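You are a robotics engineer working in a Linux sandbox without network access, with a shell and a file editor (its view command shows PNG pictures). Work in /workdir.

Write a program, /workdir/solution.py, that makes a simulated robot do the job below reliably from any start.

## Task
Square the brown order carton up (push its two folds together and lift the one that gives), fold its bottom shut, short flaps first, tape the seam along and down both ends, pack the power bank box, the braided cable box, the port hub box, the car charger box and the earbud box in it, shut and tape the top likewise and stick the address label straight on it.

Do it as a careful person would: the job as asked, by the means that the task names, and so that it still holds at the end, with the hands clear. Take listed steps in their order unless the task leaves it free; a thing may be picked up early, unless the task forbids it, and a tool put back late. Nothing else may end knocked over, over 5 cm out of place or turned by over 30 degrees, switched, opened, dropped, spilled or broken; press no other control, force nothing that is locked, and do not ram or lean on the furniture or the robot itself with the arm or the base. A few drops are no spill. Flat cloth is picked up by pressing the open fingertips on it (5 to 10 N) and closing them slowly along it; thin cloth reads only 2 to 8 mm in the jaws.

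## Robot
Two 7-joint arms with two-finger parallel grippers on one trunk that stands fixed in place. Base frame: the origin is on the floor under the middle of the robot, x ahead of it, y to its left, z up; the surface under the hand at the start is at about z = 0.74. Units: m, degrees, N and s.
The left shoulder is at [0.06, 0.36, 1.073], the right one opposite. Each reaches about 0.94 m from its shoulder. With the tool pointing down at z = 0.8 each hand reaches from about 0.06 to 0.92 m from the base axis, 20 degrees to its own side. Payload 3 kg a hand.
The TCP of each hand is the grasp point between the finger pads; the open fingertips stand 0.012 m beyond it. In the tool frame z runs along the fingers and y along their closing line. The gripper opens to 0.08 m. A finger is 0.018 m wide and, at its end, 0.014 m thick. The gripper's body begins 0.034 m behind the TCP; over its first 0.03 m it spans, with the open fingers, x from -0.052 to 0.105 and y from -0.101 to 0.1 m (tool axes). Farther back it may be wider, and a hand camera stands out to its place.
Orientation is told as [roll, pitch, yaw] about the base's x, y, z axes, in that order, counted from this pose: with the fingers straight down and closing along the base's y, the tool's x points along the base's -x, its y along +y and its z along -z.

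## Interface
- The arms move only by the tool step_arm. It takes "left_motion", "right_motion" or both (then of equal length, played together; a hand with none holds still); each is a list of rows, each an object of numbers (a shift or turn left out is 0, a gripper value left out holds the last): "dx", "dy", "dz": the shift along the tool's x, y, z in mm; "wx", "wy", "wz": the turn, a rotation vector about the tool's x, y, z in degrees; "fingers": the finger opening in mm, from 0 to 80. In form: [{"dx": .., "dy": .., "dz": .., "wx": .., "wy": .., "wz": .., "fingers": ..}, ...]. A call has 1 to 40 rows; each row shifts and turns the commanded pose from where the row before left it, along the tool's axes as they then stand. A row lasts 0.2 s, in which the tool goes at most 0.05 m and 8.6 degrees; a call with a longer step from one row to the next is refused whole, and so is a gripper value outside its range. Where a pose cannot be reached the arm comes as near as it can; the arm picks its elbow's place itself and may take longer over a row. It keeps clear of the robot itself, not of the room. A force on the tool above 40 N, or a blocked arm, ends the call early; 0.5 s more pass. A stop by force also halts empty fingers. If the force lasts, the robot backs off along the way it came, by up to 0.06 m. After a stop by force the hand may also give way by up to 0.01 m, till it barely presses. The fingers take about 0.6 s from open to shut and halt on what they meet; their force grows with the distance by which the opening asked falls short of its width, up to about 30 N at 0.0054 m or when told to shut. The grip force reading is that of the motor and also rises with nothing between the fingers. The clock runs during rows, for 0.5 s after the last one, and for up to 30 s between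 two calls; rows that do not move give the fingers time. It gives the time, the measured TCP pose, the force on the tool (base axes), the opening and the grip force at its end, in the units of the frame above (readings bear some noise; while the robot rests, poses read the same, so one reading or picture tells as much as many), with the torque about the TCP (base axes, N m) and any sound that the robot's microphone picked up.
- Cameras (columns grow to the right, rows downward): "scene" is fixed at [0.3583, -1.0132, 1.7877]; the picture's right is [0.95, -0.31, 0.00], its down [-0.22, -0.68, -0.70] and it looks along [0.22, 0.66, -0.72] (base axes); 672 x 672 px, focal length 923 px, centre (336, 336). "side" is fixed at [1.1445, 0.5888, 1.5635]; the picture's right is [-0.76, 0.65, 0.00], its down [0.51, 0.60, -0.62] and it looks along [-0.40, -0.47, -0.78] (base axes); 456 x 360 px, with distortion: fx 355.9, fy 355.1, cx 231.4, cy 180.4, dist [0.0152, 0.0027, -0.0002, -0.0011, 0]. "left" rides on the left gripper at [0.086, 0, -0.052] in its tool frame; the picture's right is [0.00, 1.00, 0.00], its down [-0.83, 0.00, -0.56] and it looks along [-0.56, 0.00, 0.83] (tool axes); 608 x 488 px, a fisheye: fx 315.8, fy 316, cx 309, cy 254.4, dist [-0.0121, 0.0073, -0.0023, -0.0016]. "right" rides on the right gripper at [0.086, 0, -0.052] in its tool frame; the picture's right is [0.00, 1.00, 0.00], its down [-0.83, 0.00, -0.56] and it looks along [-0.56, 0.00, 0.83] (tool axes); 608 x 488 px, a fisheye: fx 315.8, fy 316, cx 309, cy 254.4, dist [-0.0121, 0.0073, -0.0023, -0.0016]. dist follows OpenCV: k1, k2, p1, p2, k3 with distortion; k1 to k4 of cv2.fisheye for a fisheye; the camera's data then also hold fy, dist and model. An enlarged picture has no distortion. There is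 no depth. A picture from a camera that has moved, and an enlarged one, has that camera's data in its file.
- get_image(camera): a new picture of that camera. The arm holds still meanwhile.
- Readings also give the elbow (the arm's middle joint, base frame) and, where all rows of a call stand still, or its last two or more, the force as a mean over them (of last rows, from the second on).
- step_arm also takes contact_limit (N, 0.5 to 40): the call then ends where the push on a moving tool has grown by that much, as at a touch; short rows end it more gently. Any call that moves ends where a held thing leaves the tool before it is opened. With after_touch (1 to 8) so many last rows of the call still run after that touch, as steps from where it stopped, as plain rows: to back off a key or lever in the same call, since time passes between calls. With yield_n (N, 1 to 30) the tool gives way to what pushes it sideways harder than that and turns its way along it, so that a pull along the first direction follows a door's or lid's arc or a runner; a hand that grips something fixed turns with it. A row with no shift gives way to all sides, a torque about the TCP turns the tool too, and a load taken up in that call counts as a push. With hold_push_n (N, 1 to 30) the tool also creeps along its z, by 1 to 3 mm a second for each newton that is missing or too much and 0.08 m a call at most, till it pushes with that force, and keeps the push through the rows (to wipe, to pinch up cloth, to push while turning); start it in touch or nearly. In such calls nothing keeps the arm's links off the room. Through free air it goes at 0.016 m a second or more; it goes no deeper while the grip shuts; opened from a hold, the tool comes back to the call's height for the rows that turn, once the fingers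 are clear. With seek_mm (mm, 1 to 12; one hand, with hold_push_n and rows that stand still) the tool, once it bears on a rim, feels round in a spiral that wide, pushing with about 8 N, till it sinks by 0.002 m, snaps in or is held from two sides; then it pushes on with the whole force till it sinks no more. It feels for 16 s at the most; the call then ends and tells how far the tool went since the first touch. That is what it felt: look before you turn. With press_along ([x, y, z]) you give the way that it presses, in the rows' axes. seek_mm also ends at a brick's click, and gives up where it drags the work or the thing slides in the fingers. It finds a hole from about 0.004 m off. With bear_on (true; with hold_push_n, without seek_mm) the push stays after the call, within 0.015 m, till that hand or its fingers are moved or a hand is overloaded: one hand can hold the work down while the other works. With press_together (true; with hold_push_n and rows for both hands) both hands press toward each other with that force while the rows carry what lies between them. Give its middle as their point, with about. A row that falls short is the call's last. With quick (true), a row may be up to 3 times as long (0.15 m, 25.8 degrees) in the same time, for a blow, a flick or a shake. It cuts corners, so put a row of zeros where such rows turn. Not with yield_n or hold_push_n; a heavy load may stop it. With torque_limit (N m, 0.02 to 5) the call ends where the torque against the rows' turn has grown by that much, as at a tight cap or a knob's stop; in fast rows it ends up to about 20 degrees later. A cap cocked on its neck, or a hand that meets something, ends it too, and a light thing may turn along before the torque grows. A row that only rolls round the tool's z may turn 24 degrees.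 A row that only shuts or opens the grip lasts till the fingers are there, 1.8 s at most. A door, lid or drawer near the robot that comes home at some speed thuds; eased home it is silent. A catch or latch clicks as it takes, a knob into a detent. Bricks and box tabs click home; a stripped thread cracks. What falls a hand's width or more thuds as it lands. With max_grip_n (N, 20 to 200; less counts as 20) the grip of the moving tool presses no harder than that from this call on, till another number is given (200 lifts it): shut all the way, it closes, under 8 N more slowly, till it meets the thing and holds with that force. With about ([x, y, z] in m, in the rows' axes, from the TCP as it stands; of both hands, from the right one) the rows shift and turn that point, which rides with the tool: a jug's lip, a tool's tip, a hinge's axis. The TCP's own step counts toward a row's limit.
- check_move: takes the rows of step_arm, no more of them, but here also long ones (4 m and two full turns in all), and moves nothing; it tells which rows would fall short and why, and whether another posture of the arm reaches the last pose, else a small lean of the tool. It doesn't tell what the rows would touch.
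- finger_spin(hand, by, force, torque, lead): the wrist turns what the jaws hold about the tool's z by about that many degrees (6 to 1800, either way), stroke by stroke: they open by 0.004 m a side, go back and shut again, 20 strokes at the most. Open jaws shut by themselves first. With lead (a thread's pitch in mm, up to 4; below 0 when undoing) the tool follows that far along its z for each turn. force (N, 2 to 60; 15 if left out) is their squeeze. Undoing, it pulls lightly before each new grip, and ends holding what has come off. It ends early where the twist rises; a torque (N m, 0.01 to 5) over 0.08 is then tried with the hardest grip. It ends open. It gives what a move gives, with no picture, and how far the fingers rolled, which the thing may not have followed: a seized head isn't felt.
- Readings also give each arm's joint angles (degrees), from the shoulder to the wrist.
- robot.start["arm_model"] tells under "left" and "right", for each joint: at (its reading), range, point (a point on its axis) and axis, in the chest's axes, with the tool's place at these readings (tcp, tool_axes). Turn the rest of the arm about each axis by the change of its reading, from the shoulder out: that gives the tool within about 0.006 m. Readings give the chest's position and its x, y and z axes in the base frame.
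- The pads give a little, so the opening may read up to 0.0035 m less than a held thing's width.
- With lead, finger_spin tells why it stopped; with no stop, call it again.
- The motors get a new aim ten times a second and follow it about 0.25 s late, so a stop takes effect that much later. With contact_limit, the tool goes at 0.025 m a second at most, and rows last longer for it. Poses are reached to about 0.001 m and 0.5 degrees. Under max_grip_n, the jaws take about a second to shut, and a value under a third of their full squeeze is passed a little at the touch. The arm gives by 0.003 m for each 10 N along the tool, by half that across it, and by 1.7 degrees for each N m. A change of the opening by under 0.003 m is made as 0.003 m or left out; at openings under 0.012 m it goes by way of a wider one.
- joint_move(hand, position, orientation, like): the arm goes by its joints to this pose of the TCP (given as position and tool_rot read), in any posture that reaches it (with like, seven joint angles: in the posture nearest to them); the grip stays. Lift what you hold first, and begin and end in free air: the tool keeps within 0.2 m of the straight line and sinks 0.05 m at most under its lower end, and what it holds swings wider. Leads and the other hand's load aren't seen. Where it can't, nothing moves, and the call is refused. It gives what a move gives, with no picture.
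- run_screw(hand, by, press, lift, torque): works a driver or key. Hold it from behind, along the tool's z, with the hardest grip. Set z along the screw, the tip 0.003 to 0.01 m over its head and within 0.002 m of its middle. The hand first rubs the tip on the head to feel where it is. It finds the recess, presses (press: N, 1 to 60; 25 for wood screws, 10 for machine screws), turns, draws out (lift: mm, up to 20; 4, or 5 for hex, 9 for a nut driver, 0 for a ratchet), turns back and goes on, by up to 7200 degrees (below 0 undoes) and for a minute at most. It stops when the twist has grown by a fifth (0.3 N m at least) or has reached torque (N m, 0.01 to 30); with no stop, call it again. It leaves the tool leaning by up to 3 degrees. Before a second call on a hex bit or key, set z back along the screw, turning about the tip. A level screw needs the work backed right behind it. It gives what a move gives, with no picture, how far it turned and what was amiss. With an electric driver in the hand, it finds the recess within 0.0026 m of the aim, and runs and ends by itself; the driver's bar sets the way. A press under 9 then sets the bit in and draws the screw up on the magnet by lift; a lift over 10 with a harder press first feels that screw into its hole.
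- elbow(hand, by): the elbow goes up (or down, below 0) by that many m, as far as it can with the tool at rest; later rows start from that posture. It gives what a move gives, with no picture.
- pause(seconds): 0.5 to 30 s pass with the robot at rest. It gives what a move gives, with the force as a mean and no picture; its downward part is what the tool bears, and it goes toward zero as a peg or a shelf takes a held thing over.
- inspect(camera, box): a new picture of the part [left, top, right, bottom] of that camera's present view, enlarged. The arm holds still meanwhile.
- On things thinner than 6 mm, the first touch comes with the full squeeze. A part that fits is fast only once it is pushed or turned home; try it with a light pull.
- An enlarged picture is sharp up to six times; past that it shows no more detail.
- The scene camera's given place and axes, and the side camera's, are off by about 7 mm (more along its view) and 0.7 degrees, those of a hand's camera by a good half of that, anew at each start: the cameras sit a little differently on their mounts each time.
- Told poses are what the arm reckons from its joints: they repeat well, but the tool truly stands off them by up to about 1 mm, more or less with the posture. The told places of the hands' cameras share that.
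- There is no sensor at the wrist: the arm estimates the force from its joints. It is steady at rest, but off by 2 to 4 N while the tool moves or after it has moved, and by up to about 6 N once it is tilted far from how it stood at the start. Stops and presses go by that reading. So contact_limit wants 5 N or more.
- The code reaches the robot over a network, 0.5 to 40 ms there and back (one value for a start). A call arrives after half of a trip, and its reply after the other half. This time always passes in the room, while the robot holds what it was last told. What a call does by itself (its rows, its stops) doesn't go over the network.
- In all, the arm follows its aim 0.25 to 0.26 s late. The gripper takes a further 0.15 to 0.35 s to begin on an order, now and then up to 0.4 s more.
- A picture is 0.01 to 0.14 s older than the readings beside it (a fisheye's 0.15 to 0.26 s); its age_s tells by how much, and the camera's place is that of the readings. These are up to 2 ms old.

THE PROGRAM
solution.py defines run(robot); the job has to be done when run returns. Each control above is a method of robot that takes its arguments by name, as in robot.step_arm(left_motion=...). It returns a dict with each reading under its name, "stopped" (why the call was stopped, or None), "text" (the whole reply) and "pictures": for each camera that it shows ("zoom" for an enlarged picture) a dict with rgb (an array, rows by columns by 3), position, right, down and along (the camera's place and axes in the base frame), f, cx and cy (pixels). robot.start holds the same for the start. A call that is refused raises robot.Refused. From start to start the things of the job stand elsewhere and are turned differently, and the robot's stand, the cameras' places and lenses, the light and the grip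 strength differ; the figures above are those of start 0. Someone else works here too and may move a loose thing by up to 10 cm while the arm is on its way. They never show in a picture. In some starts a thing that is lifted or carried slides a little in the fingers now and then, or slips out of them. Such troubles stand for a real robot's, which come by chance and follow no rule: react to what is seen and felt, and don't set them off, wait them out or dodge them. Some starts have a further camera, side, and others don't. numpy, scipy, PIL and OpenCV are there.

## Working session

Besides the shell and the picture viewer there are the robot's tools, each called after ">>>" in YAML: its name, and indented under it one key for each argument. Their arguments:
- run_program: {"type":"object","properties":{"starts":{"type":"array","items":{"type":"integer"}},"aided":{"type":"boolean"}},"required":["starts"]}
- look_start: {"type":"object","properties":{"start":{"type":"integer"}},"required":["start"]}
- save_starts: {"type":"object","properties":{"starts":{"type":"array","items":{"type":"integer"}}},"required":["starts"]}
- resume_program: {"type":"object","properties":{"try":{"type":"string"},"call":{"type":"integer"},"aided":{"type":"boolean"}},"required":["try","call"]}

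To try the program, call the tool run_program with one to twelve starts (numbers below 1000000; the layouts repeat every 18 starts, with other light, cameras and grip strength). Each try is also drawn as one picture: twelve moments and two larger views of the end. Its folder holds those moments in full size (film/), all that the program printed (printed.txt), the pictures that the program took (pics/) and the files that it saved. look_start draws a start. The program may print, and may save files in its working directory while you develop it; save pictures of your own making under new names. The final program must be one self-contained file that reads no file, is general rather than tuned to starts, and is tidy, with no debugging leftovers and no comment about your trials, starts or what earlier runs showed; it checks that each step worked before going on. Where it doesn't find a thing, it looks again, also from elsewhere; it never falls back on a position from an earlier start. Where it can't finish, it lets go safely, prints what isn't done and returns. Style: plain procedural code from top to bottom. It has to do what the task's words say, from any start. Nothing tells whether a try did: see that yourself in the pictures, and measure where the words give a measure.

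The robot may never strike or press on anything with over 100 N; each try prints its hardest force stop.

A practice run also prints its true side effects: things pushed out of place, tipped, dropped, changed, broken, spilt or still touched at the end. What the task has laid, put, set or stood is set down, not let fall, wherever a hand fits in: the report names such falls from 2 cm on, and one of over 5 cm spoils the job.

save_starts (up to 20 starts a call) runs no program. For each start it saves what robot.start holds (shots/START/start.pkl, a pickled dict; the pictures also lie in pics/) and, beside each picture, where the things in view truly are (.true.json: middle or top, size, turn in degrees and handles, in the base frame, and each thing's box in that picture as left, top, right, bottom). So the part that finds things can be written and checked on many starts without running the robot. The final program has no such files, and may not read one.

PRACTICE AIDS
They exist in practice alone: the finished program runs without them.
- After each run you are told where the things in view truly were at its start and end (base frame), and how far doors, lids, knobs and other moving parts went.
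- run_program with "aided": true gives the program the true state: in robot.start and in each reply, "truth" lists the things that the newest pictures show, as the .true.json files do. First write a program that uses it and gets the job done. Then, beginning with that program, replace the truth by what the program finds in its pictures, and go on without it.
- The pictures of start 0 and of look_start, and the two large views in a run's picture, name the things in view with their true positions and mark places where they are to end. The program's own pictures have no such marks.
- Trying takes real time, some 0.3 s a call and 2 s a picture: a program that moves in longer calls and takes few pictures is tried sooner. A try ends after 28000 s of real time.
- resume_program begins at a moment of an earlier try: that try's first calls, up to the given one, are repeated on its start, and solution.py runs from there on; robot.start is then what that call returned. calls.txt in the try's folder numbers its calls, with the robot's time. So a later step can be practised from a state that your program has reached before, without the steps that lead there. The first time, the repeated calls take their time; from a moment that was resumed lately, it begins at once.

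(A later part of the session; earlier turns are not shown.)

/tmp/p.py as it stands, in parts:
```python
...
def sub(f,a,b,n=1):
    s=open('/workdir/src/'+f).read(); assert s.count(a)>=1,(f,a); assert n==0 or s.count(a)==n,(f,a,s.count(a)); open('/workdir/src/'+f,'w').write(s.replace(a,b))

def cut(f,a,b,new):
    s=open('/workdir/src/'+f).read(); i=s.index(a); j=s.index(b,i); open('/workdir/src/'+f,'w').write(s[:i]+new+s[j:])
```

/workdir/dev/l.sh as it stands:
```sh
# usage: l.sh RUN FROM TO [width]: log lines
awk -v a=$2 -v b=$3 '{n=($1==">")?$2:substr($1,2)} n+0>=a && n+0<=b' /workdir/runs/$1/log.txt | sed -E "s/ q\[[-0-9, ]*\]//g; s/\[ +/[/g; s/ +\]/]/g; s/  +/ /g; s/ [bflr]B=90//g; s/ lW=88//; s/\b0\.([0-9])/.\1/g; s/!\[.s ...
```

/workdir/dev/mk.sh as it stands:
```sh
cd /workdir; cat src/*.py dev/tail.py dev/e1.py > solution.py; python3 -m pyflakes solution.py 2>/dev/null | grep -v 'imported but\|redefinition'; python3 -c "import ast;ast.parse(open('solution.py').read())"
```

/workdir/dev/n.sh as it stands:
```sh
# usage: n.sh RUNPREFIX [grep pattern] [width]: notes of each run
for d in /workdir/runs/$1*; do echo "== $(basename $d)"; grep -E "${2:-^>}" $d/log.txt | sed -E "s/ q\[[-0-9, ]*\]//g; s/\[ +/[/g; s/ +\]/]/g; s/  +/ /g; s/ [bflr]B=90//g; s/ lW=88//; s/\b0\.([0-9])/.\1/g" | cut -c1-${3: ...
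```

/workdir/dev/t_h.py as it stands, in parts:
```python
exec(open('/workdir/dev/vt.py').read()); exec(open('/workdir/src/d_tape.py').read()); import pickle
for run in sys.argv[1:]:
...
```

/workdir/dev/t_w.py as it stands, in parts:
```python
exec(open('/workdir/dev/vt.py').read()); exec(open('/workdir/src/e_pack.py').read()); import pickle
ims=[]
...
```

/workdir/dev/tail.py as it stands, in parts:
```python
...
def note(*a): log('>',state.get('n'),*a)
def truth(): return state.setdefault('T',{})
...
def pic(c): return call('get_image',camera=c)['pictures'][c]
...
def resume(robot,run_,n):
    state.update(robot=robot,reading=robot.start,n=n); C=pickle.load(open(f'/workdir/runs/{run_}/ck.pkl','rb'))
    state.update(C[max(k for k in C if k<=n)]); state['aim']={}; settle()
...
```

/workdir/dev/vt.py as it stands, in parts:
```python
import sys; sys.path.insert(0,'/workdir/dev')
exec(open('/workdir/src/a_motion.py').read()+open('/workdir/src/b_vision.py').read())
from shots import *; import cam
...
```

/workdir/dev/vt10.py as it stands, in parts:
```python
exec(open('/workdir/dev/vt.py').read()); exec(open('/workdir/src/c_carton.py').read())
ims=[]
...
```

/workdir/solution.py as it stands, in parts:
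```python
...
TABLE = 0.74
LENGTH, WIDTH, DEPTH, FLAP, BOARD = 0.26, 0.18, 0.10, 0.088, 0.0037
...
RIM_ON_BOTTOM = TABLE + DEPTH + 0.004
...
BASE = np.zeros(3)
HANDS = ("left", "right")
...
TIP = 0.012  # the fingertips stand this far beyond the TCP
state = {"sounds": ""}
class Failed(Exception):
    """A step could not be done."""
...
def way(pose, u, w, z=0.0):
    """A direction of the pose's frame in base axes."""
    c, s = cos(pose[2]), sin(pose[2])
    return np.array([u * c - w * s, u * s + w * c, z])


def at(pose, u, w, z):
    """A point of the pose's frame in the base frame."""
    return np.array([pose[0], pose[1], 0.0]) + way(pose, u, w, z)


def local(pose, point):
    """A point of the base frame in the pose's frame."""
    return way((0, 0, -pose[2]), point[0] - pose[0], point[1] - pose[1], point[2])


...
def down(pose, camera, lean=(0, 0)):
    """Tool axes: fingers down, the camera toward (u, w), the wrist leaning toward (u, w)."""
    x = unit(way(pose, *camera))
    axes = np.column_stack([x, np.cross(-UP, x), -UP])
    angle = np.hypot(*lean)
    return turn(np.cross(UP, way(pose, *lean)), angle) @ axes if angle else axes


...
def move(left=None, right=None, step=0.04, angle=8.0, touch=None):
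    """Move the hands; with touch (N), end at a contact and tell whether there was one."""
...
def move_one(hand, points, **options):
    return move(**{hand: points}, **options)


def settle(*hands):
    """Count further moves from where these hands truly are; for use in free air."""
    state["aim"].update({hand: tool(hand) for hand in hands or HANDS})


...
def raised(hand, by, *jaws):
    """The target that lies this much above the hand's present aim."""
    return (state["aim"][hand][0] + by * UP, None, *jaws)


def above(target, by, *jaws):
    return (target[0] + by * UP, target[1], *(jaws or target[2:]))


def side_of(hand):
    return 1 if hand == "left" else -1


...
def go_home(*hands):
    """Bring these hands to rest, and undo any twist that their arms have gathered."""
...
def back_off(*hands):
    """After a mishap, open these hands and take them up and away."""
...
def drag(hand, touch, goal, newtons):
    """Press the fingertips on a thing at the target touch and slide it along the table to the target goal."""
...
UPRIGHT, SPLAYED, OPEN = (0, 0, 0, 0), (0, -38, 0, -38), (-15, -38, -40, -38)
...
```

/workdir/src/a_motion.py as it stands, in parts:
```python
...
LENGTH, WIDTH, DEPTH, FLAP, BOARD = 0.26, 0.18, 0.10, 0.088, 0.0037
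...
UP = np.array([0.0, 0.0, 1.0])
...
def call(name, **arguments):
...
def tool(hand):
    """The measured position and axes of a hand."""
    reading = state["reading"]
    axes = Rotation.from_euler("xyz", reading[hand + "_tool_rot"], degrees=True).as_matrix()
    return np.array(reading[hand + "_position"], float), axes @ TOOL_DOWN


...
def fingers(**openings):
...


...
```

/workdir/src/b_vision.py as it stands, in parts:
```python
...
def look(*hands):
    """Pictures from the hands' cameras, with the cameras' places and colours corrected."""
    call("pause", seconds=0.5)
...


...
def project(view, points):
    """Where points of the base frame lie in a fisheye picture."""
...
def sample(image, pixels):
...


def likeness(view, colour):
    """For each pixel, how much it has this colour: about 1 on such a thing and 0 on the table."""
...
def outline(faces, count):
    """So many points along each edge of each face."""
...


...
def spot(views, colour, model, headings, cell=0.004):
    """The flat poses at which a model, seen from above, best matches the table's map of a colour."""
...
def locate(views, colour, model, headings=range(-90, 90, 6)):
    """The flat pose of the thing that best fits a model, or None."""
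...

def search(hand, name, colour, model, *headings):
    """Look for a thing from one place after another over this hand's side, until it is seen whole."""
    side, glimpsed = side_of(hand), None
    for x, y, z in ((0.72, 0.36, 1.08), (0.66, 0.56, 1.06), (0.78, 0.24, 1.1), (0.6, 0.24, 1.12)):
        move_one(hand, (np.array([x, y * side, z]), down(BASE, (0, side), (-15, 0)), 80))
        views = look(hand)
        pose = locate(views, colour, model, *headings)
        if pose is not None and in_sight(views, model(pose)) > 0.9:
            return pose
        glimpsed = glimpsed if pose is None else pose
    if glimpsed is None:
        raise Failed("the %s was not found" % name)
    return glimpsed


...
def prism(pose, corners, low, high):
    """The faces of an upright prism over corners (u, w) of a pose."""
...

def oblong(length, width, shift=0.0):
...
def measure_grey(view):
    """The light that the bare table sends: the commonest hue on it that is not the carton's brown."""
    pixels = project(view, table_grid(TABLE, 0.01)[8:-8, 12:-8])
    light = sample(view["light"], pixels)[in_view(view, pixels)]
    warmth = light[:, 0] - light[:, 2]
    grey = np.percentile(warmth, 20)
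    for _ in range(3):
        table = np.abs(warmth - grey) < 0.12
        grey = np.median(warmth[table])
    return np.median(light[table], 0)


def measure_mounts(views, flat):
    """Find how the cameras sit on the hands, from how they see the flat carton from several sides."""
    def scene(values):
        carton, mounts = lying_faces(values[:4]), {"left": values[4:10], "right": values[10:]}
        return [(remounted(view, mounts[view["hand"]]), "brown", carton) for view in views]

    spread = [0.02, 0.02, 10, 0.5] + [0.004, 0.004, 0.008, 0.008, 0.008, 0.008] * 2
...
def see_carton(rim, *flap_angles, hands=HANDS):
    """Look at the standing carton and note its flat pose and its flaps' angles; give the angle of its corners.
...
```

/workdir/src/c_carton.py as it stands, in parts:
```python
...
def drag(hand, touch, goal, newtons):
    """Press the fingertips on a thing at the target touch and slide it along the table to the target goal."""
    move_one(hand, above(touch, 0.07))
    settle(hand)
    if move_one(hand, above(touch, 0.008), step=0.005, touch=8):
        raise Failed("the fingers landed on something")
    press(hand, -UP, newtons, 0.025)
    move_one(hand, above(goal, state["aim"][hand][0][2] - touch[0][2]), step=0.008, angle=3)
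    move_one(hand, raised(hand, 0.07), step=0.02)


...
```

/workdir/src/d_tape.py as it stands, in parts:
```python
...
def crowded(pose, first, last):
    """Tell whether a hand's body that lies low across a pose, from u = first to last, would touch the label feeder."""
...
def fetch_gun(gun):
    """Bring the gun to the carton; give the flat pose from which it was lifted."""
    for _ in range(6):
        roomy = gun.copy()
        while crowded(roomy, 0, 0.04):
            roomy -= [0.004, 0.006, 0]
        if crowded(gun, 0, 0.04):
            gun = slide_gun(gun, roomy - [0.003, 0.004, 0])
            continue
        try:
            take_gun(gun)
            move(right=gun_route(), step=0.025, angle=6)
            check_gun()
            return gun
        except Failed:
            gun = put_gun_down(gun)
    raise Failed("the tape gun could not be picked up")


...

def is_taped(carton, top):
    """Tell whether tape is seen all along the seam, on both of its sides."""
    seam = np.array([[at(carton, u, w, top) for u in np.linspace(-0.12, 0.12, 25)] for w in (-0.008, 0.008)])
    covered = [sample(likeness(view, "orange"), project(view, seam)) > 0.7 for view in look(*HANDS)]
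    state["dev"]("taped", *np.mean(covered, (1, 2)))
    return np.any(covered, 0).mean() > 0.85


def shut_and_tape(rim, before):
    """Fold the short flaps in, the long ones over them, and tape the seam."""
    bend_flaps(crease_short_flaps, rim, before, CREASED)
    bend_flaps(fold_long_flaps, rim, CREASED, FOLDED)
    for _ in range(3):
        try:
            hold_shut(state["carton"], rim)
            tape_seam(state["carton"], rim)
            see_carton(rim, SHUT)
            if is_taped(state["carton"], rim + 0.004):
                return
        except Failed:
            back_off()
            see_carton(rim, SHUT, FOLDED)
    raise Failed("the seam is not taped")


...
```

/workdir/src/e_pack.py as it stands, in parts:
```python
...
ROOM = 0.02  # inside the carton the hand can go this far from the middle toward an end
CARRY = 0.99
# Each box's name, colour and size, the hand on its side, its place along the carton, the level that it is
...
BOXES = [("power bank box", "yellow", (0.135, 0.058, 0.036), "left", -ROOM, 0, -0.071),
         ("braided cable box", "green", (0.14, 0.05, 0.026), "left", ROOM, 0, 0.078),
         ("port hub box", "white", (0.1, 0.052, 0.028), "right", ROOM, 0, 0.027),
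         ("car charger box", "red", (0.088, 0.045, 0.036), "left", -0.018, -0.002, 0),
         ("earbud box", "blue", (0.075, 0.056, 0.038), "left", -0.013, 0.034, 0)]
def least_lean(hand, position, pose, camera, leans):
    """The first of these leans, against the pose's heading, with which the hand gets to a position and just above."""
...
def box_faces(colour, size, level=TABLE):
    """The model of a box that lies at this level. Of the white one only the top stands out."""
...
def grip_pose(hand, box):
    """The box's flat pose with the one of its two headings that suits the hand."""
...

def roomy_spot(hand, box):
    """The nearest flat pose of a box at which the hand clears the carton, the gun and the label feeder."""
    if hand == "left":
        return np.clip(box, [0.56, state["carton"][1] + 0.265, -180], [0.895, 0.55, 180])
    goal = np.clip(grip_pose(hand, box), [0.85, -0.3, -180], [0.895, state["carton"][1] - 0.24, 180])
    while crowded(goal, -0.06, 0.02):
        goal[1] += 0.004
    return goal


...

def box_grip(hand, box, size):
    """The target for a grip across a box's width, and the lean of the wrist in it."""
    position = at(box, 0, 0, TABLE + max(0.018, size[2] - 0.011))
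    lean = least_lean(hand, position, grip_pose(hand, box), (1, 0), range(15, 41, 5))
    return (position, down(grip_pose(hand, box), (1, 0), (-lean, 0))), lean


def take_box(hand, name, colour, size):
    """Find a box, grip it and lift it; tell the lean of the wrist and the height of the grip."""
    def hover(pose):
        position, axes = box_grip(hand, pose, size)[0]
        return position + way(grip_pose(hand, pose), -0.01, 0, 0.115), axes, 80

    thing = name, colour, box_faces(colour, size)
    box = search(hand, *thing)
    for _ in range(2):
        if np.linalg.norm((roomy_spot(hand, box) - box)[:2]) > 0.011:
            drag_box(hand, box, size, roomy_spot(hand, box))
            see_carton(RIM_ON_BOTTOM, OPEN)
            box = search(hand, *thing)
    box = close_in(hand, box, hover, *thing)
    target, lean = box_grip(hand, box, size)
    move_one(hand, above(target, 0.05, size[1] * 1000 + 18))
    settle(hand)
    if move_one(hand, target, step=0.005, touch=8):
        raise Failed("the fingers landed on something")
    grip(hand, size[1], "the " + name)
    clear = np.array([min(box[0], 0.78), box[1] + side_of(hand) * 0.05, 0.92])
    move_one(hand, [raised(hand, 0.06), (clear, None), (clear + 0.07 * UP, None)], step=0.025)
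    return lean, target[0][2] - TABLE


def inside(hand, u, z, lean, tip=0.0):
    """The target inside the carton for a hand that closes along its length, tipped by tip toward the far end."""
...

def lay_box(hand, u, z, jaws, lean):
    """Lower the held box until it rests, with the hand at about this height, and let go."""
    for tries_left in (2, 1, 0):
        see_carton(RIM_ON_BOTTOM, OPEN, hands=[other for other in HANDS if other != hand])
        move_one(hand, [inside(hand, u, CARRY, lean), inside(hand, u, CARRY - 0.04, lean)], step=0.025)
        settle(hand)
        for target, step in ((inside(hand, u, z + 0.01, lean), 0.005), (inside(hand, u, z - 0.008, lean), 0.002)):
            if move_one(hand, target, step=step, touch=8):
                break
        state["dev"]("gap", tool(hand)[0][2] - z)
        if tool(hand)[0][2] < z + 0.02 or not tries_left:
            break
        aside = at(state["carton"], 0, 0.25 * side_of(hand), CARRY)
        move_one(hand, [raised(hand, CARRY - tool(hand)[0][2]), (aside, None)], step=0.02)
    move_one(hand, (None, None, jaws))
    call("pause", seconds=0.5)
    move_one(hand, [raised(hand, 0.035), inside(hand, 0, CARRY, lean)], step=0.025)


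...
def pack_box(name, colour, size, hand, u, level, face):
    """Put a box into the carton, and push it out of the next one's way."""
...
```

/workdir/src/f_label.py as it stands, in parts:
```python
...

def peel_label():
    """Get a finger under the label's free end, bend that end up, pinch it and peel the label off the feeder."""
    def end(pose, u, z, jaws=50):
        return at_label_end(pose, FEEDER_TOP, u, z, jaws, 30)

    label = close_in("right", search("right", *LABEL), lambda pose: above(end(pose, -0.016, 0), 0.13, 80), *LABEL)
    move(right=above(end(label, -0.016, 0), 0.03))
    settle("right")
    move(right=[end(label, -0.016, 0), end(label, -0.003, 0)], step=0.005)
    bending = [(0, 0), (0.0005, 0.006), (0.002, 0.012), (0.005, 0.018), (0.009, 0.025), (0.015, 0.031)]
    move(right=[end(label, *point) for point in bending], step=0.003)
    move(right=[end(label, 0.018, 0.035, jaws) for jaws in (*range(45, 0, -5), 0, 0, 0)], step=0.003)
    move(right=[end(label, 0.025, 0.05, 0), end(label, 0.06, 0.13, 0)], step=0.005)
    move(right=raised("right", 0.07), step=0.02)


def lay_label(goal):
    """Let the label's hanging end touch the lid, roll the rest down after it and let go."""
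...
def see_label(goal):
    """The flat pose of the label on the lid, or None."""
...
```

```bash
cd /workdir; cat /tmp/p.py; cat > /tmp/e.py <<'EOF'
exec(open('/tmp/p.py').read())
f='src/e_pack.py'
cut(f,'def roomy_spot','def box_grip','''def hemmed_in(box, size, others, spare):
    """Tell whether a box, or a finger beside it, comes this near to any of the other boxes."""
    rims = outline(prism(box, oblong(*size[:2]), 0, 0) + prism(box, oblong(0.03, size[1] + 0.064), 0, 0), 9)
    return any(np.all(np.abs(local(other, point)[:2]) < np.divide(extent[:2], 2) + spare)
               for other, extent in others for point in np.concatenate(rims).reshape(-1, 3))


def roomy_spot(hand, box, size):
    """The nearest flat pose of a box at which the hand clears the carton and all that lies about."""
    if hand == "right":
        goal = np.clip(grip_pose(hand, box), [0.85, -0.3, -180], [0.895, state["carton"][1] - 0.24, 180])
        while crowded(goal, -0.06, 0.02):
            goal[1] += 0.004
        return goal
    views = look(hand)
    others = [(locate(views, colour, box_faces(colour, extent)), extent)
              for _, colour, extent, side, *_ in BOXES if side == hand and extent != size]
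    others = [(other, extent) for other, extent in others if other is not None]
    shifts = np.mgrid[-0.12:0.125:0.01, -0.12:0.125:0.01, 0:1].reshape(3, -1).T
    goals = np.clip(box + shifts, [0.58, state["carton"][1] + 0.265, -180], [0.895, 0.55, 180])
    goals = sorted(goals, key=lambda goal: np.linalg.norm(goal - box))
    if np.linalg.norm(goals[0] - box) < 0.011 and not hemmed_in(box, size, others, 0):
        return box
    return next((goal for goal in goals if not hemmed_in(goal, size, others, 0.011)), goals[0])


def on_top(hand, position):
    """The target that puts the shut fingertips on a point, with the wrist leaning away from the carton's flaps."""
    side = side_of(hand)
    lean = least_lean(hand, position + [0.02, 0, 0.014], BASE, (0, side), range(0, 31, 5))
    away = np.clip(75 - 300 * side * (position[1] - state["carton"][1]), 0, 38)
    axes = down(BASE, (0, side), (-lean, side * away))
    lowest = [0.014 * min(lean / 10, 1), 0, 0.002 + np.abs(axes[2, :2]) @ [0.009, 0.014]]
    return position - TIP * axes[:, 2] + lowest, axes, 0


def come_over(hand, target):
    """Bring the hand high over a target on the table, outside the carton's flaps."""
    side, y = side_of(hand), state["carton"][1]
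    over = np.array([min(target[0][0], 0.76), y + side * max(side * (target[0][1] - y), 0.24), CARRY])
    move_one(hand, (over, *target[1:]))


def drag_box(hand, box, size, goal):
    """Slide a box along the table under the shut fingertips."""
    along = way(box, 1, 0)
    nearer = -along * along[0] * np.clip(box[0] - 0.88, 0, 0.3 * size[0])
    touch, goal = [on_top(hand, at(pose, 0, 0, TABLE + size[2]) + nearer) for pose in (box, goal)]
    come_over(hand, touch)
    drag(hand, touch, goal, 6)


def topple_box(hand, colour, size):
    """Sweep just over the height of a lying box, so that one that stands up or leans on another comes to lie flat."""
    move_one(hand, outlook(hand, 0.72, 0.36, 1.08))
    views, model = look(hand), box_faces(colour, size)
    for box in spot(views, colour, model, range(-90, 90, 6))[:1]:
        start, end = [on_top(hand, at(box, 0, w * side_of(hand), TABLE + 0.039)) for w in (-0.06, 0.04)]
        come_over(hand, start)
        move_one(hand, above(start, 0.06))
        settle(hand)
        if not move_one(hand, start, step=0.005, touch=8):
            move_one(hand, end, step=0.005, touch=12)
        move_one(hand, raised(hand, 0.1), step=0.02)


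''')
sub(f,'''    box = search(hand, *thing)
    for _ in range(2):
        if np.linalg.norm((roomy_spot(hand, box) - box)[:2]) > 0.011:
            drag_box(hand, box, size, roomy_spot(hand, box))
            see_carton(RIM_ON_BOTTOM, OPEN)
            box = search(hand, *thing)
''','''    box = search(hand, *thing)
    for _ in range(3):
        goal = roomy_spot(hand, box, size)
        if np.linalg.norm((goal - box)[:2]) < 0.011:
            break
        drag_box(hand, box, size, goal)
        see_carton(RIM_ON_BOTTOM, OPEN)
        box = search(hand, *thing)
''')
sub(f,'''    for _ in range(6):
        try:
            if found is None:
''','''    for tries in range(8):
        try:
            if found is None:
                if tries > 1:
                    topple_box(hand, colour, size)
''')
f='src/b_vision.py'
sub(f,'''def search(hand, name, colour, model, *headings):
    """Look for a thing from one place after another over this hand's side, until it is seen whole."""
    side, glimpsed = side_of(hand), None
    for x, y, z in ((0.72, 0.36, 1.08), (0.66, 0.56, 1.06), (0.78, 0.24, 1.1), (0.6, 0.24, 1.12)):
        move_one(hand, (np.array([x, y * side, z]), down(BASE, (0, side), (-15, 0)), 80))
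''','''def outlook(hand, x, y, z):
    """The target from which a hand looks down on its own side of the table."""
    return np.array([x, y * side_of(hand), z]), down(BASE, (0, side_of(hand)), (-15, 0)), 80


def search(hand, name, colour, model, *headings):
    """Look for a thing from one place after another over this hand's side, until it is seen whole."""
    glimpsed = None
    for place in ((0.72, 0.36, 1.08), (0.66, 0.56, 1.06), (0.78, 0.24, 1.1), (0.6, 0.24, 1.12)):
        move_one(hand, outlook(hand, *place))
''')
f='src/d_tape.py'
cut(f,'def is_taped','def shut_and_tape','''def is_taped(carton, top):
    """Tell whether tape is seen all along the seam and down both ends, on both sides of the middle."""
    def covered(view, places):
        points = np.array([[at(carton, u, w, z) for u, z in places] for w in (-0.008, 0.008)])
        return sample(likeness(view, "orange"), project(view, points)) > 0.7

    seam = np.any([covered(view, [(u, top) for u in np.linspace(-0.12, 0.12, 25)]) for view in look(*HANDS)], 0)
    move((at(carton, -0.2, 0.04, top + 0.12), down(carton, (-1, 0))),
         (at(carton, 0.17, -0.04, top + 0.1), down(carton, (1, 0), (-20, 0))))
    ends = [covered(view, [(end * (LENGTH / 2 + BOARD), top - z) for z in np.linspace(0.01, 0.035, 10)])
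            for view, end in zip(look(*HANDS), (-1, 1))]
    go_home()
    state["dev"]("taped", *[part.mean() for part in (seam, *ends)])
    return seam.mean() > 0.85


''')
f='src/f_label.py'
sub(f,'''    peel_label()
    state["dev"]("label")
    lay_label(goal)
    label = see_label(goal)
    if label is None:
        raise Failed("the label is not on the lid")
''','''    for _ in range(3):
        try:
            peel_label()
            lay_label(goal)
        except Failed:
            back_off("right")
        label = see_label(goal)
        if label is not None:
            break
    else:
        raise Failed("the label is not on the lid")
''')
EOF
python3 /tmp/e.py; sh dev/mk.sh; python3 -c "import ast;ast.parse(open('solution.py').read())"; sh dev/l.sh 092_start0 395 404 140
```

```text
import re
def sub(f,a,b,n=1):
    s=open('/workdir/src/'+f).read(); assert s.count(a)>=1,(f,a); assert n==0 or s.count(a)==n,(f,a,s.count(a)); open('/workdir/src/'+f,'w').write(s.replace(a,b))

def cut(f,a,b,new):
    s=open('/workdir/src/'+f).read(); i=s.index(a); j=s.index(b,i); open('/workdir/src/'+f,'w').write(s[:i]+new+s[j:])
> 395 charger [.637 .381 -17.747] err [-1.9 -.2 .3] [.73]
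#396 take_box:1256 t713 L(0,0,0)w62.7 [.638 .382 .814] bT=-38 fT=-37
#397 take_box:1258 t716 L(-1,1,-1)w62.7 [.637 .38 .765] bT=-38 fT=-37
#398 grip:655 t717 L(-1,2,-1)w43.8 [.637 .381 .765] bT=-38 fT=-37
#399 take_box:1262 t720 L(0,1,-3)w43.8 [.638 .431 .989] bT=-38 fT=-37 lT=-13 rT=-40
#400 go_home:221 t721 R(0,1,-1)w79.7 [.62 -.28 1.16] bT=-38 fT=-37 lT=-13 rT=-40
#401 look:255 t722 bT=-38 fT=-37 lT=-13 rT=-40
> 402 see [.654 .021 1.271] err [-.9 1.4 1.3] 91 [-12. -39. -43. -38.] .99 bT=-38 fT=-37 lT=-13 rT=-40
#403 lay_box:1277 t724 L(-1,0,0)w0.0 [.638 .323 .99] bT=-38 fT=-37 lT=-13 rT=-40 !['heard: thud', 'row 5 (left hand): the held thing left th
> 403 FAILED a move fell short (stopped in row 5 (left hand): the held thing left the tool; the commanded pose is now the measured one)
#404 back_off:236 t724 L(-1,1,0)w14.1 [.638 .324 .99] R(-0,0,0)w79.7 [.62 -.281 1.16] bT=-38 fT=-37 lT=-13 rT=-40Traceback (most recent call last):
  File "/tmp/e.py", line 3, in <module>
    cut(f,'def roomy_spot','def box_grip','''def hemmed_in(box, size, others, spare):
    ~~~^^^^^^^^^^^^^^^^^^^^^^^^^^^^^^^^^^^^^^^^^^^^^^^^^^^^^^^^^^^^^^^^^^^^^^^^^^^^^^
        """Tell whether a box, or a finger beside it, comes this near to any of the other boxes."""
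        ^^^^^^^^^^^^^^^^^^^^^^^^^^^^^^^^^^^^^^^^^^^^^^^^^^^^^^^^^^^^^^^^^^^^^^^^^^^^^^^^^^^^^^^^^^^
    ...<63 lines>...
    
    
    ''')
    ^^^^
  File "<string>", line 6, in cut
FileNotFoundError: [Errno 2] No such file or directory: '/workdir/src/src/e_pack.py'
```

```bash
cd /workdir; sed -i "s#f='src/#f='#" /tmp/e.py; python3 /tmp/e.py; cat > /tmp/e.py <<'EOF'
exec(open('/tmp/p.py').read())
f='e_pack.py'
sub(f,'''    side, y = side_of(hand), state["carton"][1]
    over =''','''    side, y = side_of(hand), state["carton"][1]
    if np.all(np.abs(local(state["carton"], target[0])[:2]) < [LENGTH / 2 + 0.02, WIDTH / 2 + 0.02]):
        raise Failed("the carton is in the hand's way")
    over =''')
sub(f,'''    views, model = look(hand), box_faces(colour, size)
    for box in spot(views, colour, model, range(-90, 90, 6))[:1]:
''','''    boxes = spot(look(hand), colour, box_faces(colour, size), range(-90, 90, 6))
    for box in [box for box in boxes if np.linalg.norm(box[:2] - state["label"][:2]) > 0.07][:1]:
''')
EOF
python3 /tmp/e.py; cat > dev/e1.py <<'EOF'
def main(robot):
    resume(robot,'092_start0',415); state['flaps']=np.array(OPEN)
    for box in BOXES[3:]: pack_box(*box)
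    pic('scene')
EOF
sh dev/mk.sh
```

```text
(no output)
```

>>> resume_program:
  try: "092_start0"
  call: 415
  aided: true

```text
start 0: the program ran to its end; ended at 860 s after 84 calls; force stops 0; side effects: none; picture: runs/093_start0/film.png
truly, at the start (base frame, m): brown order carton middle [0.676, 0.099, 0.742], turned -82.0 degrees; power bank box middle [0.847, 0.296, 0.758], turned -2.0 degrees; brown order carton inside top [0.632, 0.093, 0.833], turned -82.0 degrees; braided cable box middle [0.845, 0.41, 0.753], turned -23.0 degrees; port hub box middle [0.827, -0.249, 0.754], turned -11.0 degrees; car charger box middle [0.639, 0.381, 0.758], turned -18.0 degrees; earbud box middle [0.653, 0.289, 0.759], turned 13.0 degrees; address label middle [0.817, -0.425, 0.815], turned -60.0 degrees; brown order carton back wall middle [0.7, -0.08, 0.752], turned to 178.0 degrees (shut 90.0, open 0.0); brown order carton back bottom flap middle [0.605, -0.092, 0.752], turned to 0.0 degrees (shut 90.0, open 0.0); brown order carton right bottom flap middle [0.614, -0.132, 0.745], turned to -0.0 degrees (shut 90.0, open 0.0); brown order carton right wall middle [0.706, -0.12, 0.745], turned to 2.0 degrees (shut 90.0, open 0.0); brown order carton left bottom flap middle [0.579, 0.126, 0.749], turned to 0.0 degrees (shut 90.0, open 0.0); brown order carton right top flap middle [0.797, -0.107, 0.745], turned to -0.0 degrees (shut 90.0, open 0.0); brown order carton back top flap middle [0.796, -0.067, 0.752], turned to 0.0 degrees (shut 90.0, open 0.0); brown order carton front bottom flap middle [0.581, 0.086, 0.742], turned to 0.0 degrees (shut 90.0, open 0.0)
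truly, at the end (base frame, m): brown order carton middle [0.657, -0.071, 0.792], turned -180.0 degrees; power bank box middle [0.558, 0.012, 0.765], turned 91.0 degrees; brown order carton inside top [0.657, 0.021, 0.748], turned -180.0 degrees; braided cable box middle [0.759, 0.012, 0.76], turned 92.0 degrees; port hub box middle [0.707, 0.036, 0.761], turned -88.0 degrees; car charger box middle [0.638, 0.012, 0.761], turned 92.0 degrees; earbud box middle [0.642, 0.015, 0.798], turned 91.0 degrees; address label middle [0.817, -0.425, 0.815], turned -60.0 degrees; brown order carton back top flap middle [0.65, 0.141, 0.879], turned to -37.8 degrees (shut 90.0, open 0.0); brown order carton front top flap middle [0.658, -0.098, 0.88], turned to -36.8 degrees (shut 90.0, open 0.0); red tape gun middle [0.619, -0.398, 0.769], turned 94.0 degrees; brown order carton back wall middle [0.65, 0.113, 0.792], turned to 92.1 degrees (shut 90.0, open 0.0); brown order carton right top flap middle [0.493, 0.019, 0.874], turned to -39.8 degrees (shut 90.0, open 0.0); brown order carton left top flap middle [0.796, 0.022, 0.884], turned to -13.0 degrees (shut 90.0, open 0.0)
truly, parts that move: brown order carton back wall turns from 90 (shut) to 0 (open) degrees: 178 at the start, 48.2 to 178 on the way, 92.1 at the end; brown order carton back bottom flap turns from 90 (shut) to 0 (open) degrees: 0 at the start, -71.3 to 90.3 on the way, 90 at the end; brown order carton right bottom flap turns from 90 (shut) to 0 (open) degrees: -0 at the start, -0.4 to 94 on the way, 89.7 at the end; brown order carton right wall turns from 90 (shut) to 0 (open) degrees: 2 at the start, 2 to 131.8 on the way, 87.9 at the end; brown order carton left bottom flap turns from 90 (shut) to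 0 (open) degrees: 0 at the start, 0 to 105.5 on the way, 89.7 at the end; brown order carton right top flap turns from 90 (shut) to 0 (open) degrees: -0 at the start, -73 to -0 on the way, -39.8 at the end; brown order carton back top flap turns from 90 (shut) to 0 (open) degrees: 0 at the start, -70 to 5 on the way, -37.8 at the end; brown order carton front bottom flap turns from 90 (shut) to 0 (open) degrees: 0 at the start, -69.7 to 90.3 on the way, 90 at the end
```

```bash
cd /workdir; grep -E '^> [0-9]+ (see|bank)' runs/092_start3/log.txt | sed -n 6,12p | cut -c1-120; cat > dev/e1.py <<'EOF'
DROPS=[(.70,.30,.99),(.64,.20,.99),(.62,-.16,.99),(.64,.15,.99),(.63,.05,.99)]
_lay=lay_box
def lay_box(hand,u,z,jaws,lean):
    k=state['box']
    if DROPS[k] is not None:
        p=np.array(DROPS[k]); DROPS[k]=None; now=state['aim'][hand]; tg=inside(hand,u,CARRY,lean)
        part=np.clip((p[1]-now[0][1])/(tg[0][1]-now[0][1]),0,1)
        R=now[1]@Rotation.from_rotvec(part*Rotation.from_matrix(now[1].T@tg[1]).as_rotvec()).as_matrix()
        move_one(hand,(p,R),step=.025); fingers(**{hand:80}); call('pause',seconds=1); look('left','right')
        t=truth().get(BOXES[k][0]); note('DROP',BOXES[k][0],p,t['centre'],t['yaw'],t['tilt']); raise Failed('dropped')
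    _lay(hand,u,z,jaws,lean)
def main(robot):
    resume(robot,RUN,N)
    for k,box in enumerate(BOXES): state['box']=k; pack_box(*box)
    pic('scene')
RUN,N='092_start3',248
EOF
```

```text
> 228 see [ 0.641  0.023 -0.265] err [-2.  -1.  -0.3] 91 [-0. -2.  0. -4.] 0.97 bT=1
> 238 see [ 0.641  0.022 -0.608] err [-0.7 -1.3 -0.6] 92 [  0. -34.  -0. -40.] 0.95 bT=-38 fT=-38
> 248 see [ 0.654  0.021 -0.539] err [-1.5 -1.2 -0.5] 92 [-15. -36. -43. -41.] 0.94 bT=-38 fT=-38 lT=-15 rT=-40
> 251 bank [ 0.819  0.276 -3.887] err [-0.  -1.6 -0.9] [1.0, 0.54, 0.24, 0.32]
> 254 bank [ 0.819  0.277 -4.041] err [-0.  -0.7 -1. ] [1.0, 0.35, 0.41, 0.43]
> 261 see [ 0.655  0.02  -0.085] err [-0.9 -2.  -0.1] 91 [-15. -37. -43. -39.] 0.99 bB=90 bT=-38 fT=-38 lB=90 lT=-15 lW=
> 271 see [ 0.654  0.021 -0.486] err [-1.6 -1.4 -0.5] 92 [-16. -36. -43. -40.] 0.95 bT=-38 fT=-38 lT=-15 rT=-40
```

```bash
cd /workdir; sh dev/mk.sh
```

```text
(no output)
```

>>> resume_program:
  try: "092_start3"
  call: 248
  aided: true

```text
start 3: the program ran to its end; ended at 937 s after 396 calls; force stops 1, the hardest at 40 N; side effects: order cable on the floor; order cable was dropped, not set down; picture: runs/094_start3/film.png
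truly, at the start (base frame, m): brown order carton middle [0.696, 0.085, 0.742], turned -87.0 degrees; power bank box middle [0.819, 0.278, 0.758], turned -3.0 degrees; brown order carton inside top [0.651, 0.083, 0.833], turned -87.0 degrees; braided cable box middle [0.884, 0.401, 0.753], turned 11.0 degrees; port hub box middle [0.779, -0.251, 0.754], turned -1.0 degrees; car charger box middle [0.679, 0.394, 0.758], turned -25.0 degrees; earbud box middle [0.647, 0.268, 0.759], turned 9.0 degrees; address label middle [0.784, -0.434, 0.815], turned -105.0 degrees; brown order carton back bottom flap middle [0.609, -0.099, 0.752], turned to 0.0 degrees (shut 90.0, open 0.0); brown order carton left bottom flap middle [0.602, 0.121, 0.749], turned to 0.0 degrees (shut 90.0, open 0.0); brown order carton back wall middle [0.705, -0.095, 0.752], turned to 178.0 degrees (shut 90.0, open 0.0); brown order carton left wall middle [0.694, 0.125, 0.749], turned to 2.0 degrees (shut 90.0, open 0.0); brown order carton front bottom flap middle [0.6, 0.08, 0.742], turned to 0.0 degrees (shut 90.0, open 0.0); red tape gun middle [0.635, -0.422, 0.769], turned 90.0 degrees; brown order carton left top flap middle [0.786, 0.13, 0.749], turned to 0.0 degrees (shut 90.0, open 0.0); brown order carton back top flap middle [0.801, -0.09, 0.752], turned to 0.0 degrees (shut 90.0, open 0.0)
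truly, at the end (base frame, m): brown order carton middle [0.656, -0.069, 0.792], turned -180.0 degrees; power bank box middle [0.553, 0.013, 0.765], turned 91.0 degrees; brown order carton inside top [0.656, 0.022, 0.748], turned -180.0 degrees; braided cable box middle [0.218, 0.236, 0.024], turned -140.0 degrees; port hub box middle [0.785, -0.271, 0.754], turned 13.0 degrees; car charger box middle [0.678, 0.406, 0.758], turned -16.0 degrees; earbud box middle [0.64, 0.268, 0.759], turned 5.0 degrees; address label middle [0.784, -0.434, 0.815], turned -105.0 degrees; brown order carton front top flap middle [0.656, -0.097, 0.879], turned to -37.9 degrees (shut 90.0, open 0.0); brown order carton back top flap middle [0.651, 0.143, 0.879], turned to -38.2 degrees (shut 90.0, open 0.0); brown order carton left top flap middle [0.797, 0.023, 0.883], turned to -14.6 degrees (shut 90.0, open 0.0); brown order carton right top flap middle [0.492, 0.021, 0.874], turned to -40.3 degrees (shut 90.0, open 0.0); brown order carton back wall middle [0.651, 0.114, 0.792], turned to 91.4 degrees (shut 90.0, open 0.0); brown order carton right wall middle [0.522, 0.022, 0.792], turned to 88.6 degrees (shut 90.0, open 0.0); brown order carton left wall middle [0.785, 0.023, 0.792], turned to 88.6 degrees (shut 90.0, open 0.0); brown order carton front bottom flap middle [0.656, -0.024, 0.742], turned to 90.0 degrees (shut 90.0, open 0.0)
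truly, parts that move: brown order carton back bottom flap turns from 90 (shut) to 0 (open) degrees: 0 at the start, -72.4 to 90.3 on the way, 90 at the end; brown order carton left bottom flap turns from 90 (shut) to 0 (open) degrees: 0 at the start, 0 to 106.5 on the way, 89.7 at the end; brown order carton back wall turns from 90 (shut) to 0 (open) degrees: 178 at the start, 48.5 to 178 on the way, 91.4 at the end; brown order carton left wall turns from 90 (shut) to 0 (open) degrees: 2 at the start, 2 to 131.5 on the way, 88.6 at the end; brown order carton front bottom flap turns from 90 (shut) to 0 (open) degrees: 0 at the start, -72.3 to 90.3 on the way, 90 at the end; brown order carton left top flap turns from 90 (shut) to 0 (open) degrees: 0 at the start, -30.5 to 0 on the way, -14.6 at the end; brown order carton back top flap turns from 90 (shut) to 0 (open) degrees: 0 at the start, -70.2 to 4.8 on the way, -38.2 at the end; brown order carton front top flap turns from 90 (shut) to 0 (open) degrees: 0 at the start, -70 to 3.8 on the way, -37.9 at the end
```

```bash
cd /workdir; sh dev/n.sh 094 'DROP|FAILED|inside|leant|Trace|Error| (bank|cable|hub|charger|earbud) ' 150
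```

```text
== 094_start3
> 251 bank [.819 .276 -3.908] err [.2 -1.8 -.9] [1.0, .57, .21, .29]
> 253 cable [.886 .399 10.192] err [2. -1.7 -.8] [1.0, .4, .41, .5]
> 253 charger [.68 .392 -25.068] err [.8 -1.7 -.1] [1.0]
> 253 earbud [.647 .268 8.267] err [0. -1. -.7] [.99]
> 256 bank [.819 .278 -3.863] err [-.1 -.5 -.9] [1.0, .36, .39, .45]
> 266 DROP power bank box [.7 .3 .99] [.726, .308, .781] .0 19
> 266 FAILED dropped
> 281 inside {}
> 284 bank [.725 .297 8.353] err [-.6 -11.3 8.4] [.8, .52, .25, .29]
> 286 cable [.886 .399 10.072] err [1.7 -1.7 -.9] [1.0, .4, .43, .29]
> 286 charger [.68 .392 -25.545] err [.7 -2. -.5] [.98]
> 286 earbud None err [.4]
> 289 FAILED the fingers landed on something
> 304 inside {}
> 315 bank [.717 .336 -2.091] err [.5 -1.7 -.1] [.86, .58, .18]
> 317 cable [.886 .399 10.083] err [1.7 -1.6 -.9] [1.0, .43, .42]
> 317 charger [.678 .404 -16.275] err [.4 -1.9 -.3] [.96]
> 317 earbud [.639 .269 7.727] err [-.2 -1.7 -.3] [.88]
> 328 FAILED a move fell short (stopped in row 3 (left hand): the force on the tool passed its limit at 40 N (the readings are from after the s
> 343 inside {}
> 354 bank [.72 .336 -1.767] err [.6 -1.5 .2] [.85, .53, .19]
> 356 cable [.886 .399 9.95] err [2. -1.7 -1.1] [1.0, .39, .42]
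> 356 charger [.679 .404 -16.059] err [.6 -2. -.1] [.96]
> 356 earbud [.639 .269 7.749] err [0. -1.8 -.3] [.9]
> 376 bank [.755 .32 -5.31] err [-0. .4 -3.3] [.87, .54, .17]
> 378 cable [.886 .399 10.091] err [1.8 -1.7 -.9] [1.0, .39, .42, .22]
> 378 charger [.679 .405 -15.784] err [.6 -1.4 .2] [1.0]
> 378 earbud [.64 .267 4.321] err [-.1 -1. -.7] [1.0]
> 381 bank [.756 .319 -2.68] err [.6 -.7 -.7] [.96, .42, .42, .68]
> 402 inside {'bank': [-18, -10, 16, 1, 4]}
> 418 inside {'bank': [-100, -8, 18, 1, 0]}
> 422 cable [.886 .4 9.719] err [1.8 -1.4 -1.3] [1.0, .4, .42]
> 424 bank None err [.5]
> 424 charger [.678 .405 -15.497] err [.5 -1.2 .5] [1.0]
> 424 earbud [.64 .267 3.648] err [-.1 -.8 -1.4] [1.0]
> 427 cable [.884 .4 10.551] err [.4 -.6 -.4] [.98, .33, .53]
> 437 DROP braided cable box [.64 .2 .99] [.218, .236, .024] -140.0 90
> 437 FAILED dropped
> 450 inside {'bank': [-100, -8, 18, 1, 0]}
> 453 cable None err []
> 456 cable None err []
> 459 cable None err []
> 462 cable None err []
> 462 FAILED the braided cable box was not found
> 475 inside {'bank': [-100, -8, 18, 1, 0]}
> 481 cable None err []
> 484 cable None err []
> 487 cable None err []
> 490 cable None err []
> 490 FAILED the braided cable box was not found
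> 503 inside {'bank': [-100, -8, 18, 1, 0]}
> 509 cable None err []
> 512 cable None err []
> 515 cable None err []
> 518 cable None err []
> 518 FAILED the braided cable box was not found
> 531 inside {'bank': [-100, -8, 18, 1, 0]}
> 537 cable None err []
> 540 cable None err []
> 543 cable None err []
> 546 cable None err []
> 546 FAILED the braided cable box was not found
> 559 inside {'bank': [-100, -8, 18, 2, 0]}
> 565 cable None err []
> 568 cable None err []
> 571 cable None err []
> 574 cable None err []
> 574 FAILED the braided cable box was not found
> 587 inside {'bank': [-100, -8, 18, 2, 0]}
> 593 cable None err []
> 596 cable None err []
> 599 cable None err []
> 602 cable None err []
> 602 FAILED the braided cable box was not found
> 615 inside {'bank': [-100, -8, 18, 1, 0]}
> 621 cable None err []
> 624 cable None err []
> 627 cable None err []
> 630 cable None err []
> 630 FAILED the braided cable box was not found
> 643 inside {'bank': [-100, -8, 18, 2, 0]}
> 643 FAILED the braided cable box is not in its place in the carton
```

```bash
cd /workdir; sh dev/l.sh 094_start3 305 329 130 | grep -v -E 'look|^>'; sh dev/l.sh 094_start3 344 368 130 | grep -v -E 'look|^>'; ls runs/094_start3/pics | grep left.png | head -12 | tr '\n' ' '
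```

```text
#305 topple_box:1279 t551 L(3,0,-1)w79.8 [.72 .359 1.08] bT=-38 fT=-38 lT=-15 lW=89 rT=-40
#308 come_over:1265 t554 L(1,0,-1)w0.0 [.732 .262 .991] bT=-38 fT=-38 lT=-15 lW=89 rT=-40
#309 topple_box:1284 t556 L(1,2,-0)w0.0 [.732 .246 .855] bT=-38 lT=-15 lW=89
#310 topple_box:1286 t559 L(1,1,-1)w0.0 [.733 .243 .794] bT=-38 lT=-15 lW=89
#311 topple_box:1287 t564 L(1,-1,-1)w0.0 [.713 .339 .793] bT=-38 fT=-38 lT=-15 lW=89
#312 topple_box:1288 t565 L(2,-0,-2)w0.0 [.713 .339 .893] bT=-38 fT=-38 lT=-15 lW=89
#313 search:431 t566 L(1,-2,-4)w80.0 [.722 .361 1.08] bT=-38 fT=-38 lT=-15 lW=89 rT=-40
#318 come_over:1265 t571 L(1,0,-1)w0.0 [.72 .336 .99] bT=-38 fT=-38 lT=-15 lW=89 rT=-40
#319 drag:593 t572 L(-0,-1,-2)w0.0 [.72 .336 .86] bT=-38 fT=-38 lT=-15 lW=89
#320 drag:595 t575 L(1,1,-1)w0.0 [.716 .336 .798] bT=-38 fT=-38 lT=-15 lW=89
#321 press:189 t576 L(0,1,-0)w0.0 [.716 .336 .796] bT=-38 fT=-38 lT=-15 lW=89
#322 press:189 t577 L(1,2,-1)w0.0 [.716 .336 .794] bT=-38 fT=-38 lT=-15 lW=89
#323 press:189 t578 L(1,0,-1)w0.0 [.716 .336 .792] bT=-38 fT=-38 lT=-15 lW=89
#324 press:189 t578 L(2,0,-1)w0.0 [.716 .336 .789] bT=-38 fT=-38 lT=-15 lW=89
#325 press:189 t579 L(-0,1,3)w0.0 [.716 .336 .789] bT=-38 fT=-38 lT=-15 lW=89
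#326 press:189 t580 L(-1,1,5)w0.0 [.716 .336 .789] bT=-38 fT=-38 lT=-15 lW=89
#327 press:189 t580 L(-2,1,7)w0.0 [.716 .336 .789] bT=-38 fT=-38 lT=-15 lW=89
#328 drag:598 t581 L(-0,1,-2)w0.0 [.724 .334 .789] bT=-38 fT=-38 lT=-15 lW=89 !['row 3 (left hand): passed its limit at 40 N ']
#329 back_off:236 t582 L(1,1,-2)w14.0 [.724 .334 .789] R(-2,0,-1)w79.8 [.62 -.28 1.16] bT=-38 fT=-38 lT=-15 lW=89
#344 topple_box:1279 t600 L(1,-1,-2)w79.6 [.719 .36 1.081] bT=-38 fT=-38 lT=-15 lW=89 rT=-40
#347 come_over:1265 t604 L(1,2,-2)w0.0 [.719 .281 .99] bT=-38 fT=-38 lT=-15 lW=89 rT=-40
#348 topple_box:1284 t605 L(1,1,-0)w0.0 [.719 .281 .854] bT=-38 lT=-15 lW=89
#349 topple_box:1286 t608 L(-0,0,1)w0.0 [.72 .28 .792] bT=-38 lT=-15 lW=89
#350 topple_box:1287 t612 L(2,0,-0)w0.0 [.72 .38 .793] bT=-38 fT=-38 lT=-15 lW=89
#351 topple_box:1288 t614 L(1,2,-2)w0.0 [.72 .38 .892] bT=-38 fT=-38 lT=-15 lW=89
#352 search:431 t616 L(2,-1,-2)w80.0 [.72 .36 1.079] bT=-38 fT=-38 lT=-15 lW=89 rT=-40
#357 come_over:1265 t620 L(1,1,-3)w0.0 [.72 .335 .989] bT=-38 fT=-38 lT=-15 lW=89 rT=-40
#358 drag:593 t621 L(2,0,-0)w0.0 [.72 .335 .859] bT=-38 fT=-38 lT=-15 lW=89
#359 drag:595 t624 L(1,-1,-0)w0.0 [.72 .335 .798] bT=-38 fT=-38 lT=-15 lW=89
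#360 press:189 t625 L(2,-1,-1)w0.0 [.72 .335 .796] bT=-38 fT=-38 lT=-15 lW=89
#361 press:189 t626 L(1,-0,-1)w0.0 [.72 .335 .793] bT=-38 fT=-38 lT=-15 lW=89
#362 press:189 t626 L(1,1,-1)w0.0 [.72 .335 .791] bT=-38 fT=-38 lT=-15 lW=89
#363 press:189 t627 L(-2,1,1)w0.0 [.72 .335 .789] bT=-38 fT=-38 lT=-15 lW=89
#364 press:189 t628 L(-2,1,3)w0.0 [.72 .335 .789] bT=-38 fT=-38 lT=-15 lW=89
#365 press:189 t628 L(-4,1,5)w0.0 [.72 .335 .789] bT=-38 fT=-38 lT=-15 lW=89
#366 press:189 t629 L(-5,1,8)w0.0 [.72 .335 .789] bT=-38 fT=-38 lT=-15 lW=89
#367 drag:598 t631 L(-3,5,10)w0.0 [.759 .316 .789] bT=-38 fT=-38 lT=-15 lW=89
#368 drag:599 t632 L(1,1,-3)w0.0 [.76 .315 .853] bT=-38 fT=-38 lT=-15 lW=89
288_left.png 290_left.png 293_left.png 302_left.png 315_left.png 319_left.png 322_left.png 324_left.png 339_left.png 343_left.png 346_left.png 355_left.png 
```

```bash
cd /workdir; cat > /tmp/e.py <<'EOF'
exec(open('/tmp/p.py').read())
f='e_pack.py'
sub(f,'CARRY = 0.99','CARRY = 0.97')
sub(f,'''    move_one(hand, [raised(hand, 0.06), (clear, None), (clear + 0.07 * UP, None)], step=0.025)
''','''    move_one(hand, [raised(hand, 0.06), (clear, None), beside_carton(hand, lean)], step=0.025, angle=5)
''')
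sub(f,'''def lay_box(hand, u, z, jaws, lean):''','''def beside_carton(hand, lean):
    """The target from which a box, turned as it is to lie, goes straight in over the flap."""
    return at(state["carton"], 0.04, 0.28 * side_of(hand), CARRY), inside(hand, 0, CARRY, lean)[1]


def lay_box(hand, u, z, jaws, lean):''')
sub(f,'inside(hand, u, CARRY - 0.04, lean)]','inside(hand, u, CARRY - 0.02, lean)]')
sub(f,'''        aside = at(state["carton"], 0, 0.25 * side_of(hand), CARRY)
        move_one(hand, [raised(hand, CARRY - tool(hand)[0][2]), (aside, None)], step=0.02)
''','''        move_one(hand, [raised(hand, CARRY - tool(hand)[0][2]), beside_carton(hand, lean)], step=0.02)
''')
sub('c_carton.py','step=0.008, angle=3)\n    move_one(hand, raised(hand, 0.07)','step=0.005, angle=2, touch=18)\n    move_one(hand, raised(hand, 0.07)')
EOF
python3 /tmp/e.py; sed -i 's/^DROPS=.*/DROPS=[(.69,.22,.97),(.68,.17,.97),(.68,-.14,.97),(.66,.13,.97),(.65,.06,.97)]/' dev/e1.py; sh dev/mk.sh
```

```text
(no output)
```

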